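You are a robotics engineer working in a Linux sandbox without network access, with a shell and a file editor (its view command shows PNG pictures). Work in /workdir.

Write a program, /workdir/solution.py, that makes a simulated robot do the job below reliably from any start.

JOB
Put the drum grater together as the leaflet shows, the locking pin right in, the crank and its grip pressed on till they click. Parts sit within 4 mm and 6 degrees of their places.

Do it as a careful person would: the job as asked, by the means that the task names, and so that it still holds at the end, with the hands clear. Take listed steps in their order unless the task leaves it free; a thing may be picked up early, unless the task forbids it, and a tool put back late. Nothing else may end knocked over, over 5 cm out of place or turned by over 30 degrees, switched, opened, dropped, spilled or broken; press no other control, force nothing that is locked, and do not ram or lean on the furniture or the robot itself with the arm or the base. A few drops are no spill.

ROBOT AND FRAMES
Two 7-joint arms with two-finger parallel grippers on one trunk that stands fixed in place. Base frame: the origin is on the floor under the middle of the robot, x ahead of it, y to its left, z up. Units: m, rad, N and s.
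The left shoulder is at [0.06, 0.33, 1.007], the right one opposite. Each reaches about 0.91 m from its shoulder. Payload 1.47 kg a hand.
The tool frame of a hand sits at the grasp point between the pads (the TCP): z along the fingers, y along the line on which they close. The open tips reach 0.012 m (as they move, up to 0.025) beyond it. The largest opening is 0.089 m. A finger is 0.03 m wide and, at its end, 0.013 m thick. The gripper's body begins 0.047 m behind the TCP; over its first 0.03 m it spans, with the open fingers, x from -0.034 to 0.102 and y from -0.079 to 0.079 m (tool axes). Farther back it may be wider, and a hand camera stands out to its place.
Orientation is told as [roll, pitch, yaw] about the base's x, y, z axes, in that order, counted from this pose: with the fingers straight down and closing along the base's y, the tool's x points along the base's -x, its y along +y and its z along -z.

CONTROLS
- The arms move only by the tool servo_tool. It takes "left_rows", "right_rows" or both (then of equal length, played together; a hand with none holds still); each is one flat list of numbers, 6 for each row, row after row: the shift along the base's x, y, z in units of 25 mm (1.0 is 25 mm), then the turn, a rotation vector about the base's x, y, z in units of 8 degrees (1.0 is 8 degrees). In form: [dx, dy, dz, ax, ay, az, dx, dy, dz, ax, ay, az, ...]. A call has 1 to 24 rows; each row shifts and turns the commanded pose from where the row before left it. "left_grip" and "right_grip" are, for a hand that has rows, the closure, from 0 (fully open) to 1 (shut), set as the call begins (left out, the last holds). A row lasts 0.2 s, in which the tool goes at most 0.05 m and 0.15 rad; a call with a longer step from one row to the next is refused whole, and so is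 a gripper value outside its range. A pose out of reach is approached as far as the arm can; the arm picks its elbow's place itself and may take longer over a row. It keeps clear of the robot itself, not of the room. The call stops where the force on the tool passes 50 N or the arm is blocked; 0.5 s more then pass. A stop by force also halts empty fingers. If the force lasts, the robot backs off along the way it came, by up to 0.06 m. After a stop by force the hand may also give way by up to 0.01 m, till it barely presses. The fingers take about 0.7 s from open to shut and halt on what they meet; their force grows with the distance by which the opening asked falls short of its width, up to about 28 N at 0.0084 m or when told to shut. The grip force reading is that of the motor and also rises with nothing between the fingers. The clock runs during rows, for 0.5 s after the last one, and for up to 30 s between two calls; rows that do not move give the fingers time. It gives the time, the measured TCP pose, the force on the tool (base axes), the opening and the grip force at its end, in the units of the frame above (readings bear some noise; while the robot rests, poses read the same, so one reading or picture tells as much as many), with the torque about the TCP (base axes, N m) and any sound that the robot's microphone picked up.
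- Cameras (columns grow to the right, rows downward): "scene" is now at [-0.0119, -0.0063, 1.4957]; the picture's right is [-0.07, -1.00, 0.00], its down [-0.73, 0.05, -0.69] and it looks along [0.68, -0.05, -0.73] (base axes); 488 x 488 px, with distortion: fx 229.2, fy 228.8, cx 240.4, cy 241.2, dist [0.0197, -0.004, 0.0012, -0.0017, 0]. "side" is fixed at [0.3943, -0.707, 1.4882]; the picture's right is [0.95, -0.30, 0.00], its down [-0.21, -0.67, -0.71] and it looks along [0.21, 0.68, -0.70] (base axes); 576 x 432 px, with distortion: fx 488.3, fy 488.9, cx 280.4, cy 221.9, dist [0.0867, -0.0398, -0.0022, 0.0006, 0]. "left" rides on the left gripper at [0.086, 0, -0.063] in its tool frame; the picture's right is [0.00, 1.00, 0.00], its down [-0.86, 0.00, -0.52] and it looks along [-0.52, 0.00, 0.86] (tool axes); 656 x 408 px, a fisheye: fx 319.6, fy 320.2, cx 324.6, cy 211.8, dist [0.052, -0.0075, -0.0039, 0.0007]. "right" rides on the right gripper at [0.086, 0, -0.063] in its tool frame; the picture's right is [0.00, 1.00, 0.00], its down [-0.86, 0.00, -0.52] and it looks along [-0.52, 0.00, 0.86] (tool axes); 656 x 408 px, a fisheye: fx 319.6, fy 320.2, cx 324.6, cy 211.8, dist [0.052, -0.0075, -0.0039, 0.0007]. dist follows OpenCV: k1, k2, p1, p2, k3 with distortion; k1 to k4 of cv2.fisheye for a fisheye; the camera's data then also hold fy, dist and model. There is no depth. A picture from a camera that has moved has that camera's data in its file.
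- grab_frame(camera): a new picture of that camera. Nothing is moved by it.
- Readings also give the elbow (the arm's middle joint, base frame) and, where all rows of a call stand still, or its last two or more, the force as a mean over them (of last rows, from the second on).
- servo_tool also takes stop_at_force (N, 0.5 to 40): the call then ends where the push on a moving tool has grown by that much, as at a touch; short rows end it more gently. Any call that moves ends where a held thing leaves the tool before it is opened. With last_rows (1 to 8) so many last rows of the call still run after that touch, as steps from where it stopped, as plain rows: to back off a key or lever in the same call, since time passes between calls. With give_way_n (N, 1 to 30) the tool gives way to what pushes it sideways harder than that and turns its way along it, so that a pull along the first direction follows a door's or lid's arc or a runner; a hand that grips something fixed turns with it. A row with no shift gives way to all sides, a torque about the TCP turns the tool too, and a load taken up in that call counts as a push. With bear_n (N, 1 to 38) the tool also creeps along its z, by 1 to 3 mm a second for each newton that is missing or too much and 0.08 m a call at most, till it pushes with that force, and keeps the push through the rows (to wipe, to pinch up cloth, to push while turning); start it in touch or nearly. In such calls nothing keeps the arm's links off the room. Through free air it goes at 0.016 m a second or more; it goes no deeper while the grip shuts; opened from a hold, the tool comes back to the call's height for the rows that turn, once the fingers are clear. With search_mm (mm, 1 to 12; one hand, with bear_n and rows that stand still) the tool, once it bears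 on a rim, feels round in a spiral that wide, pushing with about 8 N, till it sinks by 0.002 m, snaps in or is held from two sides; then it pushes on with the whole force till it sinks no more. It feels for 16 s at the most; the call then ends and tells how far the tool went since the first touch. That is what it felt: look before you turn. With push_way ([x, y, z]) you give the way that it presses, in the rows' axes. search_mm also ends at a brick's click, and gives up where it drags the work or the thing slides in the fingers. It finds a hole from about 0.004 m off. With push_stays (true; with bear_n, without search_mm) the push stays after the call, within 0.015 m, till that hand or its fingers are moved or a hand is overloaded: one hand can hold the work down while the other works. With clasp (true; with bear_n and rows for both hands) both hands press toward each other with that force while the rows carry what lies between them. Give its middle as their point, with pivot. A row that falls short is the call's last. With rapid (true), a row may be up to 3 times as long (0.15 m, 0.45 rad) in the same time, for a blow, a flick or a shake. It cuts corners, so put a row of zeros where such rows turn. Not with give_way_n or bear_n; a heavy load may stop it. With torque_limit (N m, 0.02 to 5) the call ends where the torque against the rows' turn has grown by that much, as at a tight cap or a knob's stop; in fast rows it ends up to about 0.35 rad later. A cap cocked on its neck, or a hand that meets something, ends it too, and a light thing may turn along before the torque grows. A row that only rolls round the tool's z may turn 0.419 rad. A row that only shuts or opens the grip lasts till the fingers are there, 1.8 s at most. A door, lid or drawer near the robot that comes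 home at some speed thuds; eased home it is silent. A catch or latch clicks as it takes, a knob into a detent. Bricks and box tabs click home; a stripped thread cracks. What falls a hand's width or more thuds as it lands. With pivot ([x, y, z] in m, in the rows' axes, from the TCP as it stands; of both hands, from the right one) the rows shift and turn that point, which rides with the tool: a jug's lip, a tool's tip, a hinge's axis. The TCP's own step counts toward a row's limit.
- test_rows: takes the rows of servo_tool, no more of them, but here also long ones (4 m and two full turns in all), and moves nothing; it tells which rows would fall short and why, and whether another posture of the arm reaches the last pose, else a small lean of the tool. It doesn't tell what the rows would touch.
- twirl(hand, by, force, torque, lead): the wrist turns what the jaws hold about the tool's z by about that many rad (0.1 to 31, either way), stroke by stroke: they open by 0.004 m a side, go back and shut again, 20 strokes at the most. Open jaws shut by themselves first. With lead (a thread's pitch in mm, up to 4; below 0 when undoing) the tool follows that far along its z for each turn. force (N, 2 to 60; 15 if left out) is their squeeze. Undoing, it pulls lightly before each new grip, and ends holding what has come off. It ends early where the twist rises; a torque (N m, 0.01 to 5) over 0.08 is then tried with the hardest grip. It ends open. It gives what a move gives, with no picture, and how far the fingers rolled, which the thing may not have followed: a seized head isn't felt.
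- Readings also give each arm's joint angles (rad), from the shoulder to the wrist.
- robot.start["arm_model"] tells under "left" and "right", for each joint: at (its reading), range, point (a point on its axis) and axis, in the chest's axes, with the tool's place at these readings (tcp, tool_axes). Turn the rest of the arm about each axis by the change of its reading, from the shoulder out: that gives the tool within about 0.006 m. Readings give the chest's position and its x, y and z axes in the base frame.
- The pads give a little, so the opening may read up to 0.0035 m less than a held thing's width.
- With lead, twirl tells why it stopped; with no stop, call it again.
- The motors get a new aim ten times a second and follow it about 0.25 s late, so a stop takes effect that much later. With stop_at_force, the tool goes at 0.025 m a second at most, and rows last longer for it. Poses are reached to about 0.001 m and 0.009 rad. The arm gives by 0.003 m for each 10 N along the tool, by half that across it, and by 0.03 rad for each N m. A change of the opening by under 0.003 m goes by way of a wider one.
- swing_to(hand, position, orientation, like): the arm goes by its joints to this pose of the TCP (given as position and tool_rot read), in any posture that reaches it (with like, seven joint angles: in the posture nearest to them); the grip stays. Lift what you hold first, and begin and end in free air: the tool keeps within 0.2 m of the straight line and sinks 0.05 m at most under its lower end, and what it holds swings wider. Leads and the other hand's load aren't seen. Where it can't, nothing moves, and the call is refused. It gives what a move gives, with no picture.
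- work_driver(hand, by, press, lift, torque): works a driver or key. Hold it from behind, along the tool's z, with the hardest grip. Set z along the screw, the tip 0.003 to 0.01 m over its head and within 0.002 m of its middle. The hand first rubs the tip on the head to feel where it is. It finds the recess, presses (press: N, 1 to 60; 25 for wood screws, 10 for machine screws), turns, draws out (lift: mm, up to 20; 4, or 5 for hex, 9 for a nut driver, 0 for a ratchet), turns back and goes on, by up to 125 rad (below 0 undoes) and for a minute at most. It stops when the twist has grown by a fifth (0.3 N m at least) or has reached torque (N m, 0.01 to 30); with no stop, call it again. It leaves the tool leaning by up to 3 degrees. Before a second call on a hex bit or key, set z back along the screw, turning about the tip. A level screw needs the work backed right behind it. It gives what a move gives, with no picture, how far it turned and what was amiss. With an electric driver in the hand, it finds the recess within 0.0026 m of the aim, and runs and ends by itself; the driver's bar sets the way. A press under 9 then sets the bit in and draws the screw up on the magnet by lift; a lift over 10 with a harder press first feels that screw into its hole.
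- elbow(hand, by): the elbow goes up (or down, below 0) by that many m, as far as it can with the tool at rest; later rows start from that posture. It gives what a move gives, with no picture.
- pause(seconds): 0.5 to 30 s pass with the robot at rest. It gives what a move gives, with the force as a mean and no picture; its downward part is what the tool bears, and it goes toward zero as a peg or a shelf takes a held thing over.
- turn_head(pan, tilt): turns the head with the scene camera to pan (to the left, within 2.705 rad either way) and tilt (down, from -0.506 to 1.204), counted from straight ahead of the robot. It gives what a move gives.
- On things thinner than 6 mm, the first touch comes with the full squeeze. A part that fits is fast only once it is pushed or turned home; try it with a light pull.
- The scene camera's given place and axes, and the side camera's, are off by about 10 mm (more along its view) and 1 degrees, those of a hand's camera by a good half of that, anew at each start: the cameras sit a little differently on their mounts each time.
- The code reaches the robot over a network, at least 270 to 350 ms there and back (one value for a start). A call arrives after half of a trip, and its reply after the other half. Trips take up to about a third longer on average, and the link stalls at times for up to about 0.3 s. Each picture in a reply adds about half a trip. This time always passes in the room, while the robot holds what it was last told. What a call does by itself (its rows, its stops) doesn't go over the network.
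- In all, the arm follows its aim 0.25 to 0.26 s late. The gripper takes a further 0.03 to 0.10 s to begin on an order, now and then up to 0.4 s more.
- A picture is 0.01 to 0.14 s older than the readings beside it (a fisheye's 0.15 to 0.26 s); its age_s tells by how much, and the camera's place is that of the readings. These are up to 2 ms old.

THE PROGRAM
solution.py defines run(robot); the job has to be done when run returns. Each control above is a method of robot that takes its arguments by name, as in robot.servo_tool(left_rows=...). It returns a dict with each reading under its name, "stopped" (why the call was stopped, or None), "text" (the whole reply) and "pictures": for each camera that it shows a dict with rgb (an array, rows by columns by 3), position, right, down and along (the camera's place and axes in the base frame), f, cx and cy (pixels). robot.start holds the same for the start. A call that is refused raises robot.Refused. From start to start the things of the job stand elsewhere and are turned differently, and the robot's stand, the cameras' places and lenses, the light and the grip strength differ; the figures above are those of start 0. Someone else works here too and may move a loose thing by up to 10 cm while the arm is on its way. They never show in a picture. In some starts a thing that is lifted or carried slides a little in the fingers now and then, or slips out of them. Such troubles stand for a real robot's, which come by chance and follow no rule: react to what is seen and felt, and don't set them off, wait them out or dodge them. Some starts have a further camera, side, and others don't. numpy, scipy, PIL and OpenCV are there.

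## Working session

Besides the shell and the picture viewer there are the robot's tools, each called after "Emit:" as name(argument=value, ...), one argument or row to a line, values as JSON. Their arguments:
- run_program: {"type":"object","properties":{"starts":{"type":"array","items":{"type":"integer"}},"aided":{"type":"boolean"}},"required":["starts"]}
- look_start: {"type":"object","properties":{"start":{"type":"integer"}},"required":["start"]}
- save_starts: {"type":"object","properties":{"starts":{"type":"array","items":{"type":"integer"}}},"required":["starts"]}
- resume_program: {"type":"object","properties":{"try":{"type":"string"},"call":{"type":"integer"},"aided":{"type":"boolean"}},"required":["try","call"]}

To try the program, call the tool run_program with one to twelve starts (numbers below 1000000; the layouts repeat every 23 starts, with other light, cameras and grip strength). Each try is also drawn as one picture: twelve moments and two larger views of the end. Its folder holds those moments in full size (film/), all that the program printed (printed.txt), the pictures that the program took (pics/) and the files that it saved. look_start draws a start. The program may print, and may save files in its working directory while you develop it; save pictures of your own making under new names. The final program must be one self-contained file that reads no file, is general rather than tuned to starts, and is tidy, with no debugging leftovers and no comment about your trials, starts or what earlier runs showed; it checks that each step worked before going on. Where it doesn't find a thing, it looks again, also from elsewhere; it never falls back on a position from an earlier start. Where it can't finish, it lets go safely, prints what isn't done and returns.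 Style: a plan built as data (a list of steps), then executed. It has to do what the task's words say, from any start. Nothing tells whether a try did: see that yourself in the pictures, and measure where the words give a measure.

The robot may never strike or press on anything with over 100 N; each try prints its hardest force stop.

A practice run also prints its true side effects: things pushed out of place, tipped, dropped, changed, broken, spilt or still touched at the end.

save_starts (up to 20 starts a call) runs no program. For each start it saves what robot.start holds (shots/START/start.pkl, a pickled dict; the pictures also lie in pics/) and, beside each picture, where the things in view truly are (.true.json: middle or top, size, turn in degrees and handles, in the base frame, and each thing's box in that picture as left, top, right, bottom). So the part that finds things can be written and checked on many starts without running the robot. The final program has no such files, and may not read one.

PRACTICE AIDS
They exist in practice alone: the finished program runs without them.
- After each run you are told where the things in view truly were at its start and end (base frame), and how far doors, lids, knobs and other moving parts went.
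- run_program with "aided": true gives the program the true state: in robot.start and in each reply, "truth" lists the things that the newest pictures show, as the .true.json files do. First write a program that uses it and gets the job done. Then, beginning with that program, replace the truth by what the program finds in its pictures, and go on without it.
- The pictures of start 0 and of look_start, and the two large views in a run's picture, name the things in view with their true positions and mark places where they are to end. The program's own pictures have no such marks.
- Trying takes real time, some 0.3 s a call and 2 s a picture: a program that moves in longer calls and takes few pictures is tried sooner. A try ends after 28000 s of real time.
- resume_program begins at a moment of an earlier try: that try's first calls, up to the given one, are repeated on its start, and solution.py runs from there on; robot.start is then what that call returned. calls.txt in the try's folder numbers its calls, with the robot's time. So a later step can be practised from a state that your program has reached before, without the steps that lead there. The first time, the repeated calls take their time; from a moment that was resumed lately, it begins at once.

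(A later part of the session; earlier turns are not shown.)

View /workdir/pics/a.png

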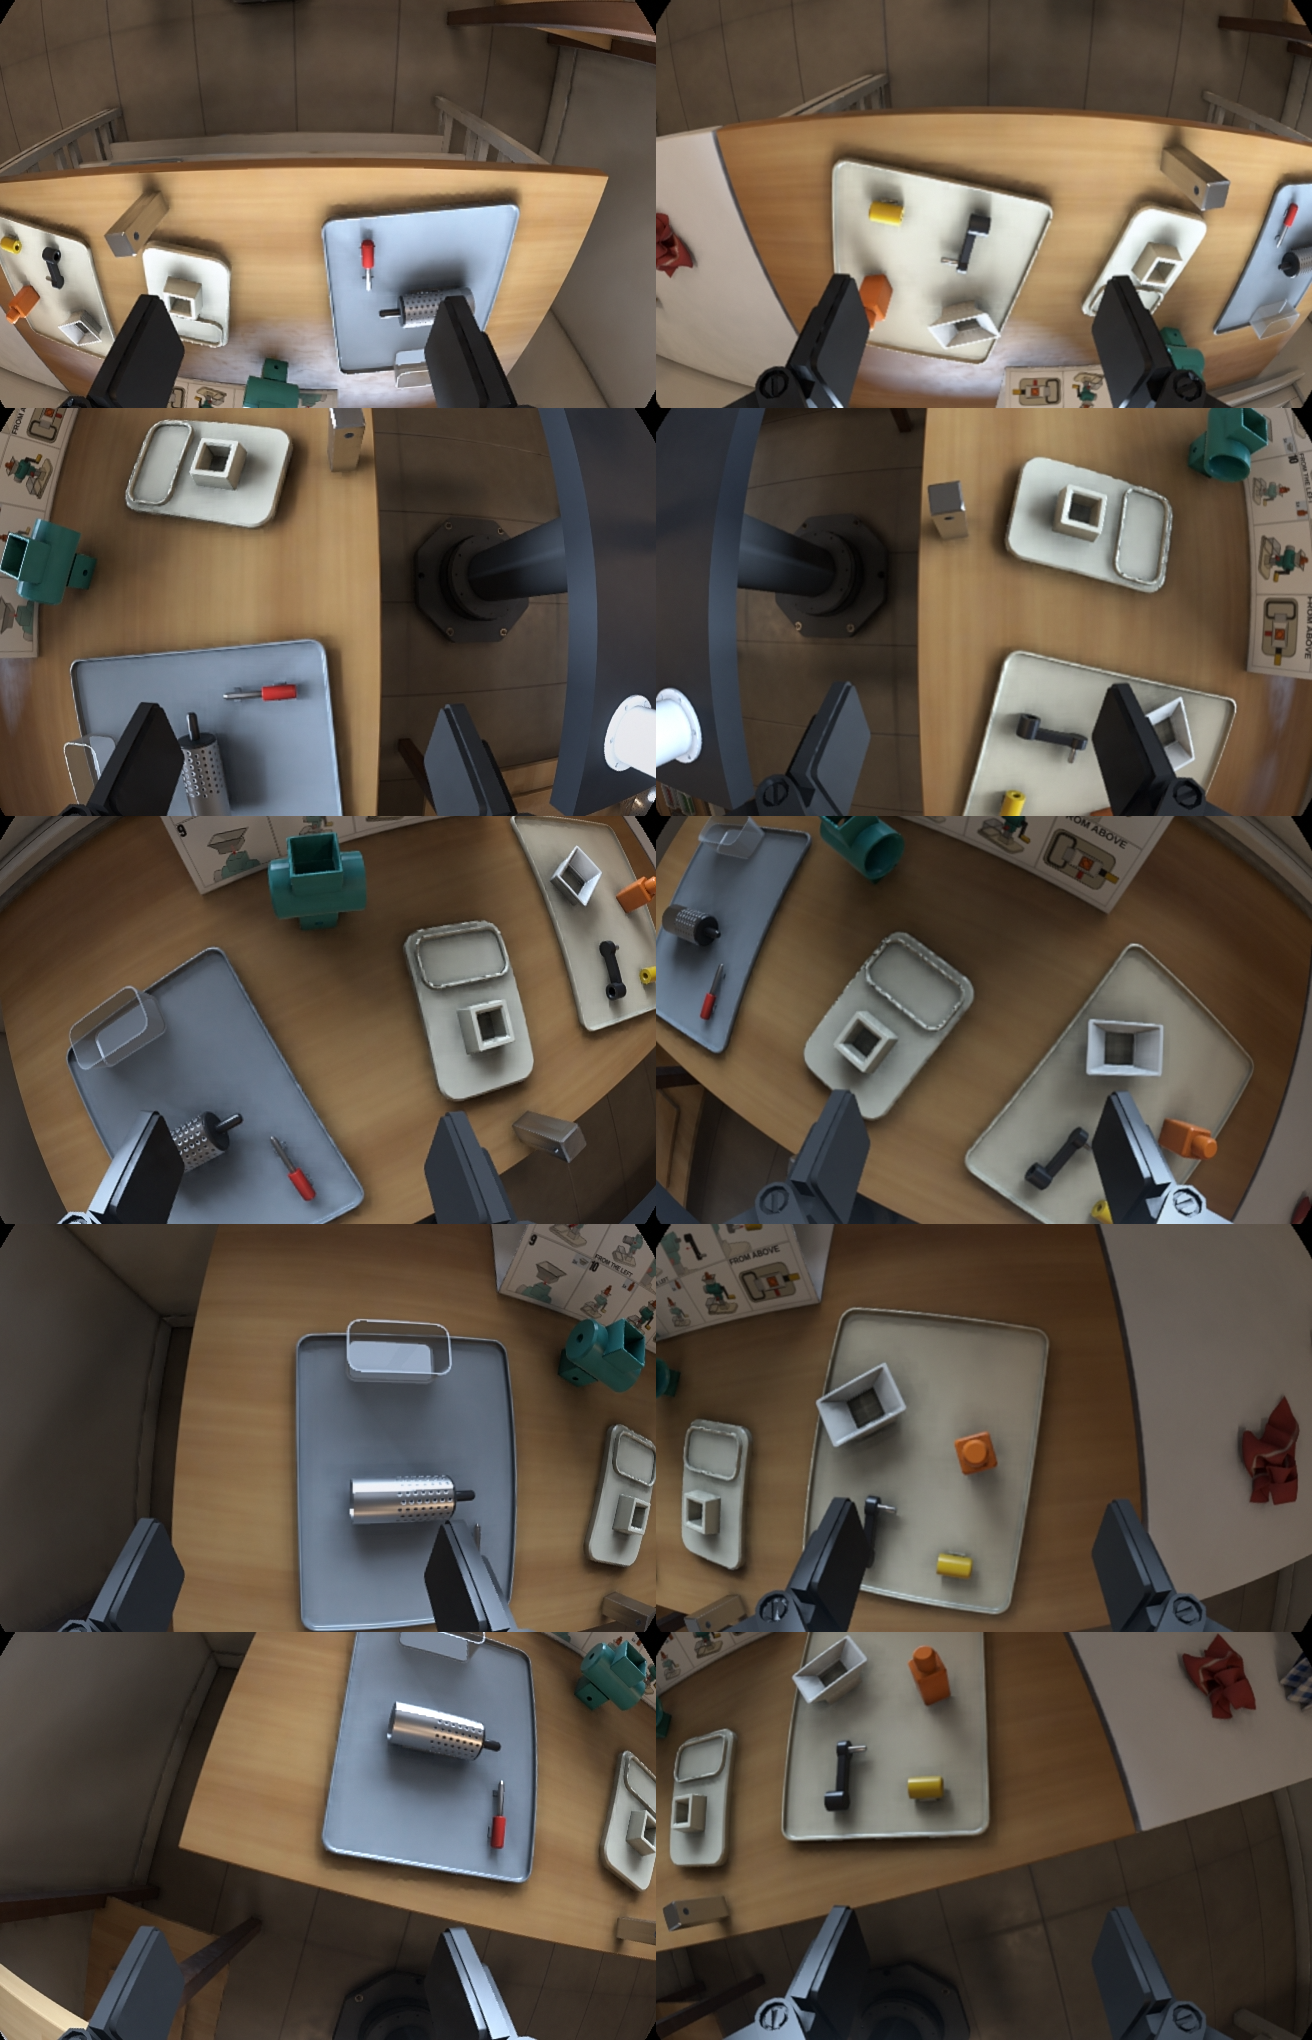

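Emit:
run_program(
  starts=[35,36,37,38,39,40,41,42,43,44,45],
  aided=true,
)

```text
start 35: the program ran to its end; ended at 15 s after 12 calls; force stops 0; side effects: none; picture: runs/020_start35/film.png
truly, at the start (base frame, m): grater foot middle [0.57, -0.101, 0.762], turned -99.0 degrees; catch tub middle [0.766, 0.262, 0.769], turned -9.0 degrees; grater column middle [0.546, 0.238, 0.792], turned -9.0 degrees; grater housing middle [0.732, 0.004, 0.8], turned -50.0 degrees; locking pin middle [0.589, 0.161, 0.752], turned -76.0 degrees; grater drum middle [0.644, 0.258, 0.767], turned 74.0 degrees; feed hopper middle [0.741, -0.142, 0.757], turned -68.0 degrees; food pusher middle [0.59, -0.446, 0.785], turned 97.0 degrees; grater crank middle [0.53, -0.365, 0.756], turned -1.0 degrees; crank grip middle [0.508, -0.462, 0.756], turned 87.0 degrees; drum tray middle [0.66, 0.257, 0.746], turned -76.0 degrees; crank tray middle [0.624, -0.403, 0.746], turned -91.0 degrees
truly, at the end (base frame, m): grater foot middle [0.57, -0.101, 0.762], turned -99.0 degrees; catch tub middle [0.766, 0.262, 0.769], turned -9.0 degrees; grater column middle [0.546, 0.238, 0.792], turned -9.0 degrees; grater housing middle [0.732, 0.004, 0.8], turned -50.0 degrees; locking pin middle [0.589, 0.161, 0.752], turned -76.0 degrees; grater drum middle [0.644, 0.258, 0.767], turned 74.0 degrees; feed hopper middle [0.741, -0.142, 0.757], turned -68.0 degrees; food pusher middle [0.59, -0.446, 0.785], turned 97.0 degrees; grater crank middle [0.53, -0.365, 0.756], turned -1.0 degrees; crank grip middle [0.508, -0.462, 0.756], turned 87.0 degrees; crank tray middle [0.624, -0.403, 0.746], turned -91.0 degrees; drum tray middle [0.66, 0.257, 0.746], turned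 -76.0 degrees
None [2.6, 3.2] [0.311, -0.66, -0.51, 2.691, -0.744, 0.522, 0.616] [2.515, 0.627, -2.665, 2.704, 0.51, 0.433, -0.283]

start 36: the program ran to its end; ended at 22 s after 13 calls; force stops 0; side effects: none; picture: runs/020_start36/film.png
truly, at the start (base frame, m): grater foot middle [0.591, -0.107, 0.762], turned 150.0 degrees; catch tub middle [0.747, 0.265, 0.769], turned 163.0 degrees; grater column middle [0.639, 0.298, 0.792], turned -96.0 degrees; grater housing middle [0.77, -0.146, 0.8], turned 88.0 degrees; locking pin middle [0.555, 0.108, 0.752], turned -86.0 degrees; grater drum middle [0.626, 0.193, 0.767], turned 103.0 degrees; feed hopper middle [0.72, -0.377, 0.761], turned 174.0 degrees; food pusher middle [0.661, -0.484, 0.785], turned 115.0 degrees; grater crank middle [0.564, -0.446, 0.756], turned 13.0 degrees; crank grip middle [0.566, -0.545, 0.756], turned 102.0 degrees; drum tray middle [0.642, 0.189, 0.746], turned -86.0 degrees; crank tray middle [0.664, -0.46, 0.746], turned -77.0 degrees
truly, at the end (base frame, m): grater foot middle [0.591, -0.107, 0.762], turned 150.0 degrees; catch tub middle [0.747, 0.265, 0.769], turned 163.0 degrees; grater column middle [0.639, 0.298, 0.792], turned -96.0 degrees; grater housing middle [0.77, -0.146, 0.8], turned 88.0 degrees; locking pin middle [0.555, 0.108, 0.752], turned -86.0 degrees; grater drum middle [0.626, 0.193, 0.767], turned 103.0 degrees; feed hopper middle [0.72, -0.377, 0.761], turned 174.0 degrees; food pusher middle [0.661, -0.484, 0.785], turned 115.0 degrees; grater crank middle [0.564, -0.446, 0.756], turned 13.0 degrees; crank grip middle [0.566, -0.545, 0.756], turned 102.0 degrees; crank tray middle [0.664, -0.46, 0.746], turned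 -77.0 degrees; drum tray middle [0.642, 0.189, 0.746], turned -86.0 degrees; processor work bowl middle [0.1, 0.61, 0.961], turned -90.0 degrees
None [3.1, 3.0] [0.525, 0.227, -0.696, 1.981, 0.426, 0.4, -0.374] [0.134, 0.18, -0.286, 1.993, 0.211, 0.37, -0.218]

start 37: the program ran to its end; ended at 15 s after 12 calls; force stops 0; side effects: none; picture: runs/020_start37/film.png
truly, at the start (base frame, m): grater foot middle [0.669, -0.046, 0.762], turned -80.0 degrees; catch tub middle [0.718, 0.12, 0.765], turned 80.0 degrees; grater column middle [0.574, 0.324, 0.792], turned 101.0 degrees; grater housing middle [0.783, -0.41, 0.804], turned 62.0 degrees; locking pin middle [0.559, 0.217, 0.752], turned -89.0 degrees; grater drum middle [0.635, 0.298, 0.767], turned 59.0 degrees; feed hopper middle [0.825, -0.074, 0.757], turned 34.0 degrees; food pusher middle [0.498, -0.084, 0.781], turned 61.0 degrees; grater crank middle [0.561, -0.331, 0.756], turned 10.0 degrees; crank grip middle [0.557, -0.43, 0.756], turned 104.0 degrees; drum tray middle [0.65, 0.293, 0.746], turned -89.0 degrees; crank tray middle [0.66, -0.351, 0.746], turned -80.0 degrees
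truly, at the end (base frame, m): grater foot middle [0.669, -0.046, 0.762], turned -80.0 degrees; catch tub middle [0.718, 0.12, 0.765], turned 80.0 degrees; grater column middle [0.574, 0.324, 0.792], turned 101.0 degrees; grater housing middle [0.783, -0.41, 0.804], turned 62.0 degrees; locking pin middle [0.559, 0.217, 0.752], turned -89.0 degrees; grater drum middle [0.635, 0.298, 0.767], turned 59.0 degrees; feed hopper middle [0.825, -0.074, 0.757], turned 34.0 degrees; food pusher middle [0.498, -0.084, 0.781], turned 61.0 degrees; grater crank middle [0.561, -0.331, 0.756], turned 10.0 degrees; crank grip middle [0.557, -0.43, 0.756], turned 104.0 degrees; crank tray middle [0.66, -0.351, 0.746], turned -80.0 degrees; drum tray middle [0.65, 0.293, 0.746], turned -89.0 degrees
None [1.2, 5.6] [0.56, 0.225, -0.726, 1.983, 0.405, 0.401, -0.344] [2.436, -0.19, -2.569, 2.0, -0.155, 0.375, 0.045]

start 38: the program ran to its end; ended at 14 s after 12 calls; force stops 0; side effects: none; picture: runs/020_start38/film.png
truly, at the start (base frame, m): grater foot middle [0.729, 0.124, 0.762], turned -38.0 degrees; catch tub middle [0.756, 0.353, 0.769], turned -177.0 degrees; grater column middle [0.537, 0.018, 0.788], turned -74.0 degrees; grater housing middle [0.795, -0.056, 0.8], turned 15.0 degrees; locking pin middle [0.587, 0.309, 0.752], turned -89.0 degrees; grater drum middle [0.663, 0.39, 0.767], turned 89.0 degrees; feed hopper middle [0.825, -0.231, 0.761], turned -54.0 degrees; food pusher middle [0.733, -0.322, 0.785], turned -177.0 degrees; grater crank middle [0.601, -0.177, 0.756], turned 0.0 degrees; crank grip middle [0.58, -0.274, 0.756], turned 90.0 degrees; crank tray middle [0.695, -0.214, 0.746], turned -90.0 degrees; drum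 tray middle [0.678, 0.385, 0.746], turned -89.0 degrees
truly, at the end (base frame, m): grater foot middle [0.729, 0.124, 0.762], turned -38.0 degrees; catch tub middle [0.756, 0.353, 0.769], turned -177.0 degrees; grater column middle [0.537, 0.018, 0.788], turned -74.0 degrees; grater housing middle [0.795, -0.056, 0.8], turned 15.0 degrees; locking pin middle [0.587, 0.309, 0.752], turned -89.0 degrees; grater drum middle [0.663, 0.39, 0.767], turned 89.0 degrees; feed hopper middle [0.825, -0.231, 0.761], turned -54.0 degrees; food pusher middle [0.733, -0.322, 0.785], turned -177.0 degrees; grater crank middle [0.601, -0.177, 0.756], turned 0.0 degrees; crank grip middle [0.58, -0.274, 0.756], turned 90.0 degrees; drum tray middle [0.678, 0.385, 0.746], turned -89.0 degrees; crank tray middle [0.695, -0.214, 0.746], turned -90.0 degrees
None [2.7, 4.6] [0.319, -0.639, -0.522, 2.679, -0.728, 0.506, 0.606] [1.934, 0.995, -2.225, 2.642, 1.166, 0.843, -0.747]

start 39: the program ran to its end; ended at 15 s after 12 calls; force stops 0; side effects: none; picture: runs/020_start39/film.png
truly, at the start (base frame, m): grater foot middle [0.717, 0.124, 0.762], turned 12.0 degrees; catch tub middle [0.724, 0.412, 0.769], turned -175.0 degrees; grater column middle [0.501, 0.118, 0.788], turned -63.0 degrees; grater housing middle [0.729, -0.045, 0.8], turned -24.0 degrees; locking pin middle [0.527, 0.334, 0.752], turned -90.0 degrees; grater drum middle [0.605, 0.414, 0.767], turned 89.0 degrees; feed hopper middle [0.606, -0.293, 0.761], turned 102.0 degrees; food pusher middle [0.695, -0.283, 0.785], turned -50.0 degrees; grater crank middle [0.483, -0.205, 0.756], turned 2.0 degrees; crank grip middle [0.465, -0.303, 0.756], turned 92.0 degrees; crank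 tray middle [0.579, -0.239, 0.746], turned -88.0 degrees; drum tray middle [0.62, 0.408, 0.746], turned -90.0 degrees
truly, at the end (base frame, m): grater foot middle [0.717, 0.124, 0.762], turned 12.0 degrees; catch tub middle [0.724, 0.412, 0.769], turned -175.0 degrees; grater column middle [0.501, 0.118, 0.788], turned -63.0 degrees; grater housing middle [0.729, -0.045, 0.8], turned -24.0 degrees; locking pin middle [0.527, 0.334, 0.752], turned -90.0 degrees; grater drum middle [0.605, 0.414, 0.767], turned 89.0 degrees; feed hopper middle [0.606, -0.293, 0.761], turned 102.0 degrees; food pusher middle [0.695, -0.283, 0.785], turned -50.0 degrees; grater crank middle [0.483, -0.205, 0.756], turned 2.0 degrees; crank grip middle [0.465, -0.303, 0.756], turned 92.0 degrees; drum tray middle [0.62, 0.408, 0.746], turned -90.0 degrees; crank tray middle [0.579, -0.239, 0.746], turned -88.0 degrees; red napkin middle [0.566, -0.746, 0.762]
None [5.1, 2.0] [2.45, -0.187, -2.583, 2.011, -0.154, 0.367, 0.042] [1.066, 0.688, -1.447, 1.906, 1.176, 0.75, -0.798]
None [6.1, 2.1] [2.529, 0.616, -2.667, 2.709, 0.489, 0.414, -0.258] [1.936, 0.997, -2.218, 2.635, 1.168, 0.84, -0.737]

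start 40: the program ran to its end; ended at 15 s after 12 calls; force stops 0; side effects: none; picture: runs/020_start40/film.png
truly, at the start (base frame, m): grater foot middle [0.519, 0.039, 0.762], turned -169.0 degrees; catch tub middle [0.731, 0.124, 0.765], turned 138.0 degrees; grater column middle [0.403, 0.413, 0.788], turned -2.0 degrees; grater housing middle [0.759, -0.155, 0.804], turned -170.0 degrees; locking pin middle [0.495, 0.273, 0.752], turned -91.0 degrees; grater drum middle [0.574, 0.352, 0.767], turned 83.0 degrees; feed hopper middle [0.754, -0.02, 0.757], turned 109.0 degrees; food pusher middle [0.411, -0.107, 0.781], turned 122.0 degrees; grater crank middle [0.523, -0.2, 0.756], turned 2.0 degrees; crank grip middle [0.506, -0.298, 0.756], turned 99.0 degrees; crank tray middle [0.618, -0.233, 0.746], turned -88.0 degrees; drum tray middle [0.589, 0.346, 0.746], turned -91.0 degrees
truly, at the end (base frame, m): grater foot middle [0.519, 0.039, 0.762], turned -169.0 degrees; catch tub middle [0.731, 0.124, 0.765], turned 138.0 degrees; grater column middle [0.403, 0.413, 0.788], turned -2.0 degrees; grater housing middle [0.759, -0.155, 0.804], turned -170.0 degrees; locking pin middle [0.495, 0.273, 0.752], turned -91.0 degrees; grater drum middle [0.574, 0.352, 0.767], turned 83.0 degrees; feed hopper middle [0.754, -0.02, 0.757], turned 109.0 degrees; food pusher middle [0.411, -0.107, 0.781], turned 122.0 degrees; grater crank middle [0.523, -0.2, 0.756], turned 2.0 degrees; crank grip middle [0.506, -0.298, 0.756], turned 99.0 degrees; drum tray middle [0.589, 0.346, 0.746], turned -91.0 degrees; crank tray middle [0.618, -0.233, 0.746], turned -88.0 degrees
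None [3.8, 0.6] [1.25, 0.536, -1.192, 1.819, 1.031, 0.689, -0.859] [0.679, 0.26, -0.463, 1.892, 0.499, 0.449, -0.557]
None [2.8, 3.5] [1.031, 0.565, -1.339, 1.92, 1.047, 0.644, -0.74] [0.55, 0.237, -0.721, 1.981, 0.456, 0.398, -0.391]

start 41: the program ran to its end; ended at 15 s after 12 calls; force stops 0; side effects: none; picture: runs/020_start41/film.png
truly, at the start (base frame, m): grater foot middle [0.474, -0.067, 0.762], turned -89.0 degrees; catch tub middle [0.766, -0.009, 0.765], turned -63.0 degrees; grater column middle [0.544, 0.081, 0.788], turned -92.0 degrees; grater housing middle [0.603, -0.198, 0.8], turned 70.0 degrees; locking pin middle [0.515, 0.153, 0.752], turned -87.0 degrees; grater drum middle [0.587, 0.238, 0.767], turned 88.0 degrees; feed hopper middle [0.772, -0.149, 0.757], turned 122.0 degrees; food pusher middle [0.628, -0.323, 0.785], turned -132.0 degrees; grater crank middle [0.501, -0.327, 0.756], turned 0.0 degrees; crank grip middle [0.48, -0.424, 0.756], turned 89.0 degrees; crank tray middle [0.595, -0.364, 0.746], turned -90.0 degrees; drum tray middle [0.603, 0.234, 0.746], turned -87.0 degrees
truly, at the end (base frame, m): grater foot middle [0.474, -0.067, 0.762], turned -89.0 degrees; catch tub middle [0.766, -0.009, 0.765], turned -63.0 degrees; grater column middle [0.544, 0.081, 0.788], turned -92.0 degrees; grater housing middle [0.603, -0.198, 0.8], turned 70.0 degrees; locking pin middle [0.515, 0.153, 0.752], turned -87.0 degrees; grater drum middle [0.587, 0.238, 0.767], turned 88.0 degrees; feed hopper middle [0.772, -0.149, 0.757], turned 122.0 degrees; food pusher middle [0.628, -0.323, 0.785], turned -132.0 degrees; grater crank middle [0.501, -0.327, 0.756], turned 0.0 degrees; crank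 grip middle [0.48, -0.424, 0.756], turned 89.0 degrees; crank tray middle [0.595, -0.364, 0.746], turned -90.0 degrees; drum tray middle [0.603, 0.234, 0.746], turned -87.0 degrees

start 42: the program ran to its end; ended at 15 s after 12 calls; force stops 0; side effects: none; picture: runs/020_start42/film.png
truly, at the start (base frame, m): grater foot middle [0.601, -0.088, 0.762], turned -102.0 degrees; catch tub middle [0.745, 0.263, 0.769], turned -173.0 degrees; grater column middle [0.476, -0.088, 0.788], turned 4.0 degrees; grater housing middle [0.785, -0.34, 0.804], turned -75.0 degrees; locking pin middle [0.588, 0.107, 0.752], turned -80.0 degrees; grater drum middle [0.651, 0.199, 0.767], turned 98.0 degrees; feed hopper middle [0.797, -0.161, 0.757], turned -2.0 degrees; food pusher middle [0.626, -0.268, 0.781], turned -148.0 degrees; grater crank middle [0.57, -0.403, 0.756], turned 0.0 degrees; crank grip middle [0.548, -0.5, 0.756], turned 95.0 degrees; drum tray middle [0.666, 0.196, 0.746], turned -80.0 degrees
truly, at the end (base frame, m): grater foot middle [0.601, -0.088, 0.762], turned -102.0 degrees; catch tub middle [0.745, 0.263, 0.769], turned -173.0 degrees; grater column middle [0.476, -0.088, 0.788], turned 4.0 degrees; grater housing middle [0.785, -0.34, 0.804], turned -75.0 degrees; locking pin middle [0.588, 0.107, 0.752], turned -80.0 degrees; grater drum middle [0.651, 0.199, 0.767], turned 98.0 degrees; feed hopper middle [0.797, -0.161, 0.757], turned -2.0 degrees; food pusher middle [0.626, -0.268, 0.781], turned -148.0 degrees; grater crank middle [0.57, -0.403, 0.756], turned 0.0 degrees; crank grip middle [0.548, -0.5, 0.756], turned 95.0 degrees; crank tray middle [0.663, -0.441, 0.746], turned -90.0 degrees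; drum tray middle [0.666, 0.196, 0.746], turned -80.0 degrees; processor work bowl middle [0.1, 0.61, 0.961], turned -90.0 degrees

start 43: the program ran to its end; ended at 15 s after 12 calls; force stops 0; side effects: none; picture: runs/020_start43/film.png
truly, at the start (base frame, m): grater foot middle [0.646, 0.032, 0.762], turned 110.0 degrees; catch tub middle [0.783, 0.295, 0.769], turned -12.0 degrees; grater column middle [0.565, 0.305, 0.792], turned 15.0 degrees; grater housing middle [0.79, -0.194, 0.804], turned -133.0 degrees; locking pin middle [0.573, 0.249, 0.752], turned -79.0 degrees; grater drum middle [0.633, 0.343, 0.767], turned 82.0 degrees; feed hopper middle [0.643, -0.435, 0.757], turned 86.0 degrees; food pusher middle [0.742, -0.316, 0.785], turned 150.0 degrees; grater crank middle [0.56, -0.235, 0.756], turned -1.0 degrees; crank grip middle [0.537, -0.332, 0.756], turned 97.0 degrees; crank tray middle [0.653, -0.274, 0.746], turned -91.0 degrees; drum tray middle [0.648, 0.34, 0.746], turned -79.0 degrees
truly, at the end (base frame, m): grater foot middle [0.646, 0.032, 0.762], turned 110.0 degrees; catch tub middle [0.783, 0.295, 0.769], turned -12.0 degrees; grater column middle [0.565, 0.305, 0.792], turned 15.0 degrees; grater housing middle [0.79, -0.194, 0.804], turned -133.0 degrees; locking pin middle [0.573, 0.249, 0.752], turned -79.0 degrees; grater drum middle [0.633, 0.343, 0.767], turned 82.0 degrees; feed hopper middle [0.643, -0.435, 0.757], turned 86.0 degrees; food pusher middle [0.742, -0.316, 0.785], turned 150.0 degrees; grater crank middle [0.56, -0.235, 0.756], turned -1.0 degrees; crank grip middle [0.537, -0.332, 0.756], turned 97.0 degrees; drum tray middle [0.648, 0.34, 0.746], turned -79.0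 degrees; crank tray middle [0.653, -0.274, 0.746], turned -91.0 degrees
None [4.0, 2.3] [0.532, 0.229, -0.703, 1.983, 0.426, 0.4, -0.37] [2.431, -0.204, -2.559, 1.988, -0.173, 0.379, 0.058]
None [2.0, 5.2] [0.323, -0.654, -0.517, 2.684, -0.738, 0.522, 0.616] [2.522, 0.637, -2.662, 2.709, 0.508, 0.438, -0.278]

start 44: the program ran to its end; ended at 16 s after 12 calls; force stops 0; side effects: none; picture: runs/020_start44/film.png
truly, at the start (base frame, m): grater foot middle [0.543, -0.004, 0.762], turned 119.0 degrees; catch tub middle [0.704, 0.339, 0.769], turned 153.0 degrees; grater column middle [0.474, 0.308, 0.792], turned -145.0 degrees; grater housing middle [0.705, 0.0, 0.8], turned 79.0 degrees; locking pin middle [0.511, 0.229, 0.752], turned -98.0 degrees; grater drum middle [0.599, 0.298, 0.767], turned 46.0 degrees; feed hopper middle [0.647, -0.353, 0.761], turned -134.0 degrees; food pusher middle [0.549, -0.433, 0.785], turned 127.0 degrees; grater crank middle [0.494, -0.304, 0.756], turned 6.0 degrees; crank grip middle [0.484, -0.402, 0.756], turned 94.0 degrees; crank tray middle [0.592, -0.331, 0.746], turned -84.0 degrees; drum tray middle [0.613, 0.29, 0.746], turned -98.0 degrees
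truly, at the end (base frame, m): grater foot middle [0.543, -0.004, 0.762], turned 119.0 degrees; catch tub middle [0.704, 0.339, 0.769], turned 153.0 degrees; grater column middle [0.474, 0.308, 0.792], turned -145.0 degrees; grater housing middle [0.705, 0.0, 0.8], turned 79.0 degrees; locking pin middle [0.511, 0.229, 0.752], turned -98.0 degrees; grater drum middle [0.599, 0.298, 0.767], turned 46.0 degrees; feed hopper middle [0.647, -0.353, 0.761], turned -134.0 degrees; food pusher middle [0.549, -0.433, 0.785], turned 127.0 degrees; grater crank middle [0.494, -0.304, 0.756], turned 6.0 degrees; crank grip middle [0.484, -0.402, 0.756], turned 94.0 degrees; crank tray middle [0.592, -0.331, 0.746], turned -84.0 degrees; drum tray middle [0.613, 0.29, 0.746], turned -98.0 degrees
None [0.6, 4.7] [0.536, 0.227, -0.7, 1.983, 0.419, 0.396, -0.36] [1.084, 0.675, -1.454, 1.913, 1.164, 0.744, -0.787]
None [4.6, 2.9] [0.304, -0.627, -0.511, 2.677, -0.716, 0.496, 0.592] [1.936, 0.988, -2.208, 2.635, 1.171, 0.824, -0.735]

start 45: the program ran to its end; ended at 15 s after 12 calls; force stops 0; side effects: none; picture: runs/020_start45/film.png
truly, at the start (base frame, m): grater foot middle [0.768, -0.069, 0.762], turned 21.0 degrees; catch tub middle [0.744, 0.24, 0.769], turned 57.0 degrees; grater column middle [0.578, -0.015, 0.788], turned -162.0 degrees; grater housing middle [0.517, -0.153, 0.8], turned 10.0 degrees; locking pin middle [0.57, 0.106, 0.752], turned -88.0 degrees; grater drum middle [0.644, 0.189, 0.767], turned 90.0 degrees; feed hopper middle [0.721, -0.231, 0.757], turned 174.0 degrees; food pusher middle [0.678, -0.485, 0.785], turned -79.0 degrees; grater crank middle [0.547, -0.439, 0.756], turned 11.0 degrees; crank grip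 middle [0.545, -0.538, 0.756], turned 100.0 degrees; drum tray middle [0.659, 0.184, 0.746], turned -88.0 degrees; crank tray middle [0.646, -0.457, 0.746], turned -79.0 degrees
truly, at the end (base frame, m): grater foot middle [0.768, -0.069, 0.762], turned 21.0 degrees; catch tub middle [0.744, 0.24, 0.769], turned 57.0 degrees; grater column middle [0.578, -0.015, 0.788], turned -162.0 degrees; grater housing middle [0.517, -0.153, 0.8], turned 10.0 degrees; locking pin middle [0.57, 0.106, 0.752], turned -88.0 degrees; grater drum middle [0.644, 0.189, 0.767], turned 90.0 degrees; feed hopper middle [0.721, -0.231, 0.757], turned 174.0 degrees; food pusher middle [0.678, -0.485, 0.785], turned -79.0 degrees; grater crank middle [0.547, -0.439, 0.756], turned 11.0 degrees; crank grip middle [0.545, -0.538, 0.756], turned 100.0 degrees; crank tray middle [0.646, -0.457, 0.746], turned -79.0 degrees; drum tray middle [0.659, 0.184, 0.746], turned -88.0 degrees; processor work bowl middle [0.1, 0.61, 0.961], turned -90.0 degrees
```

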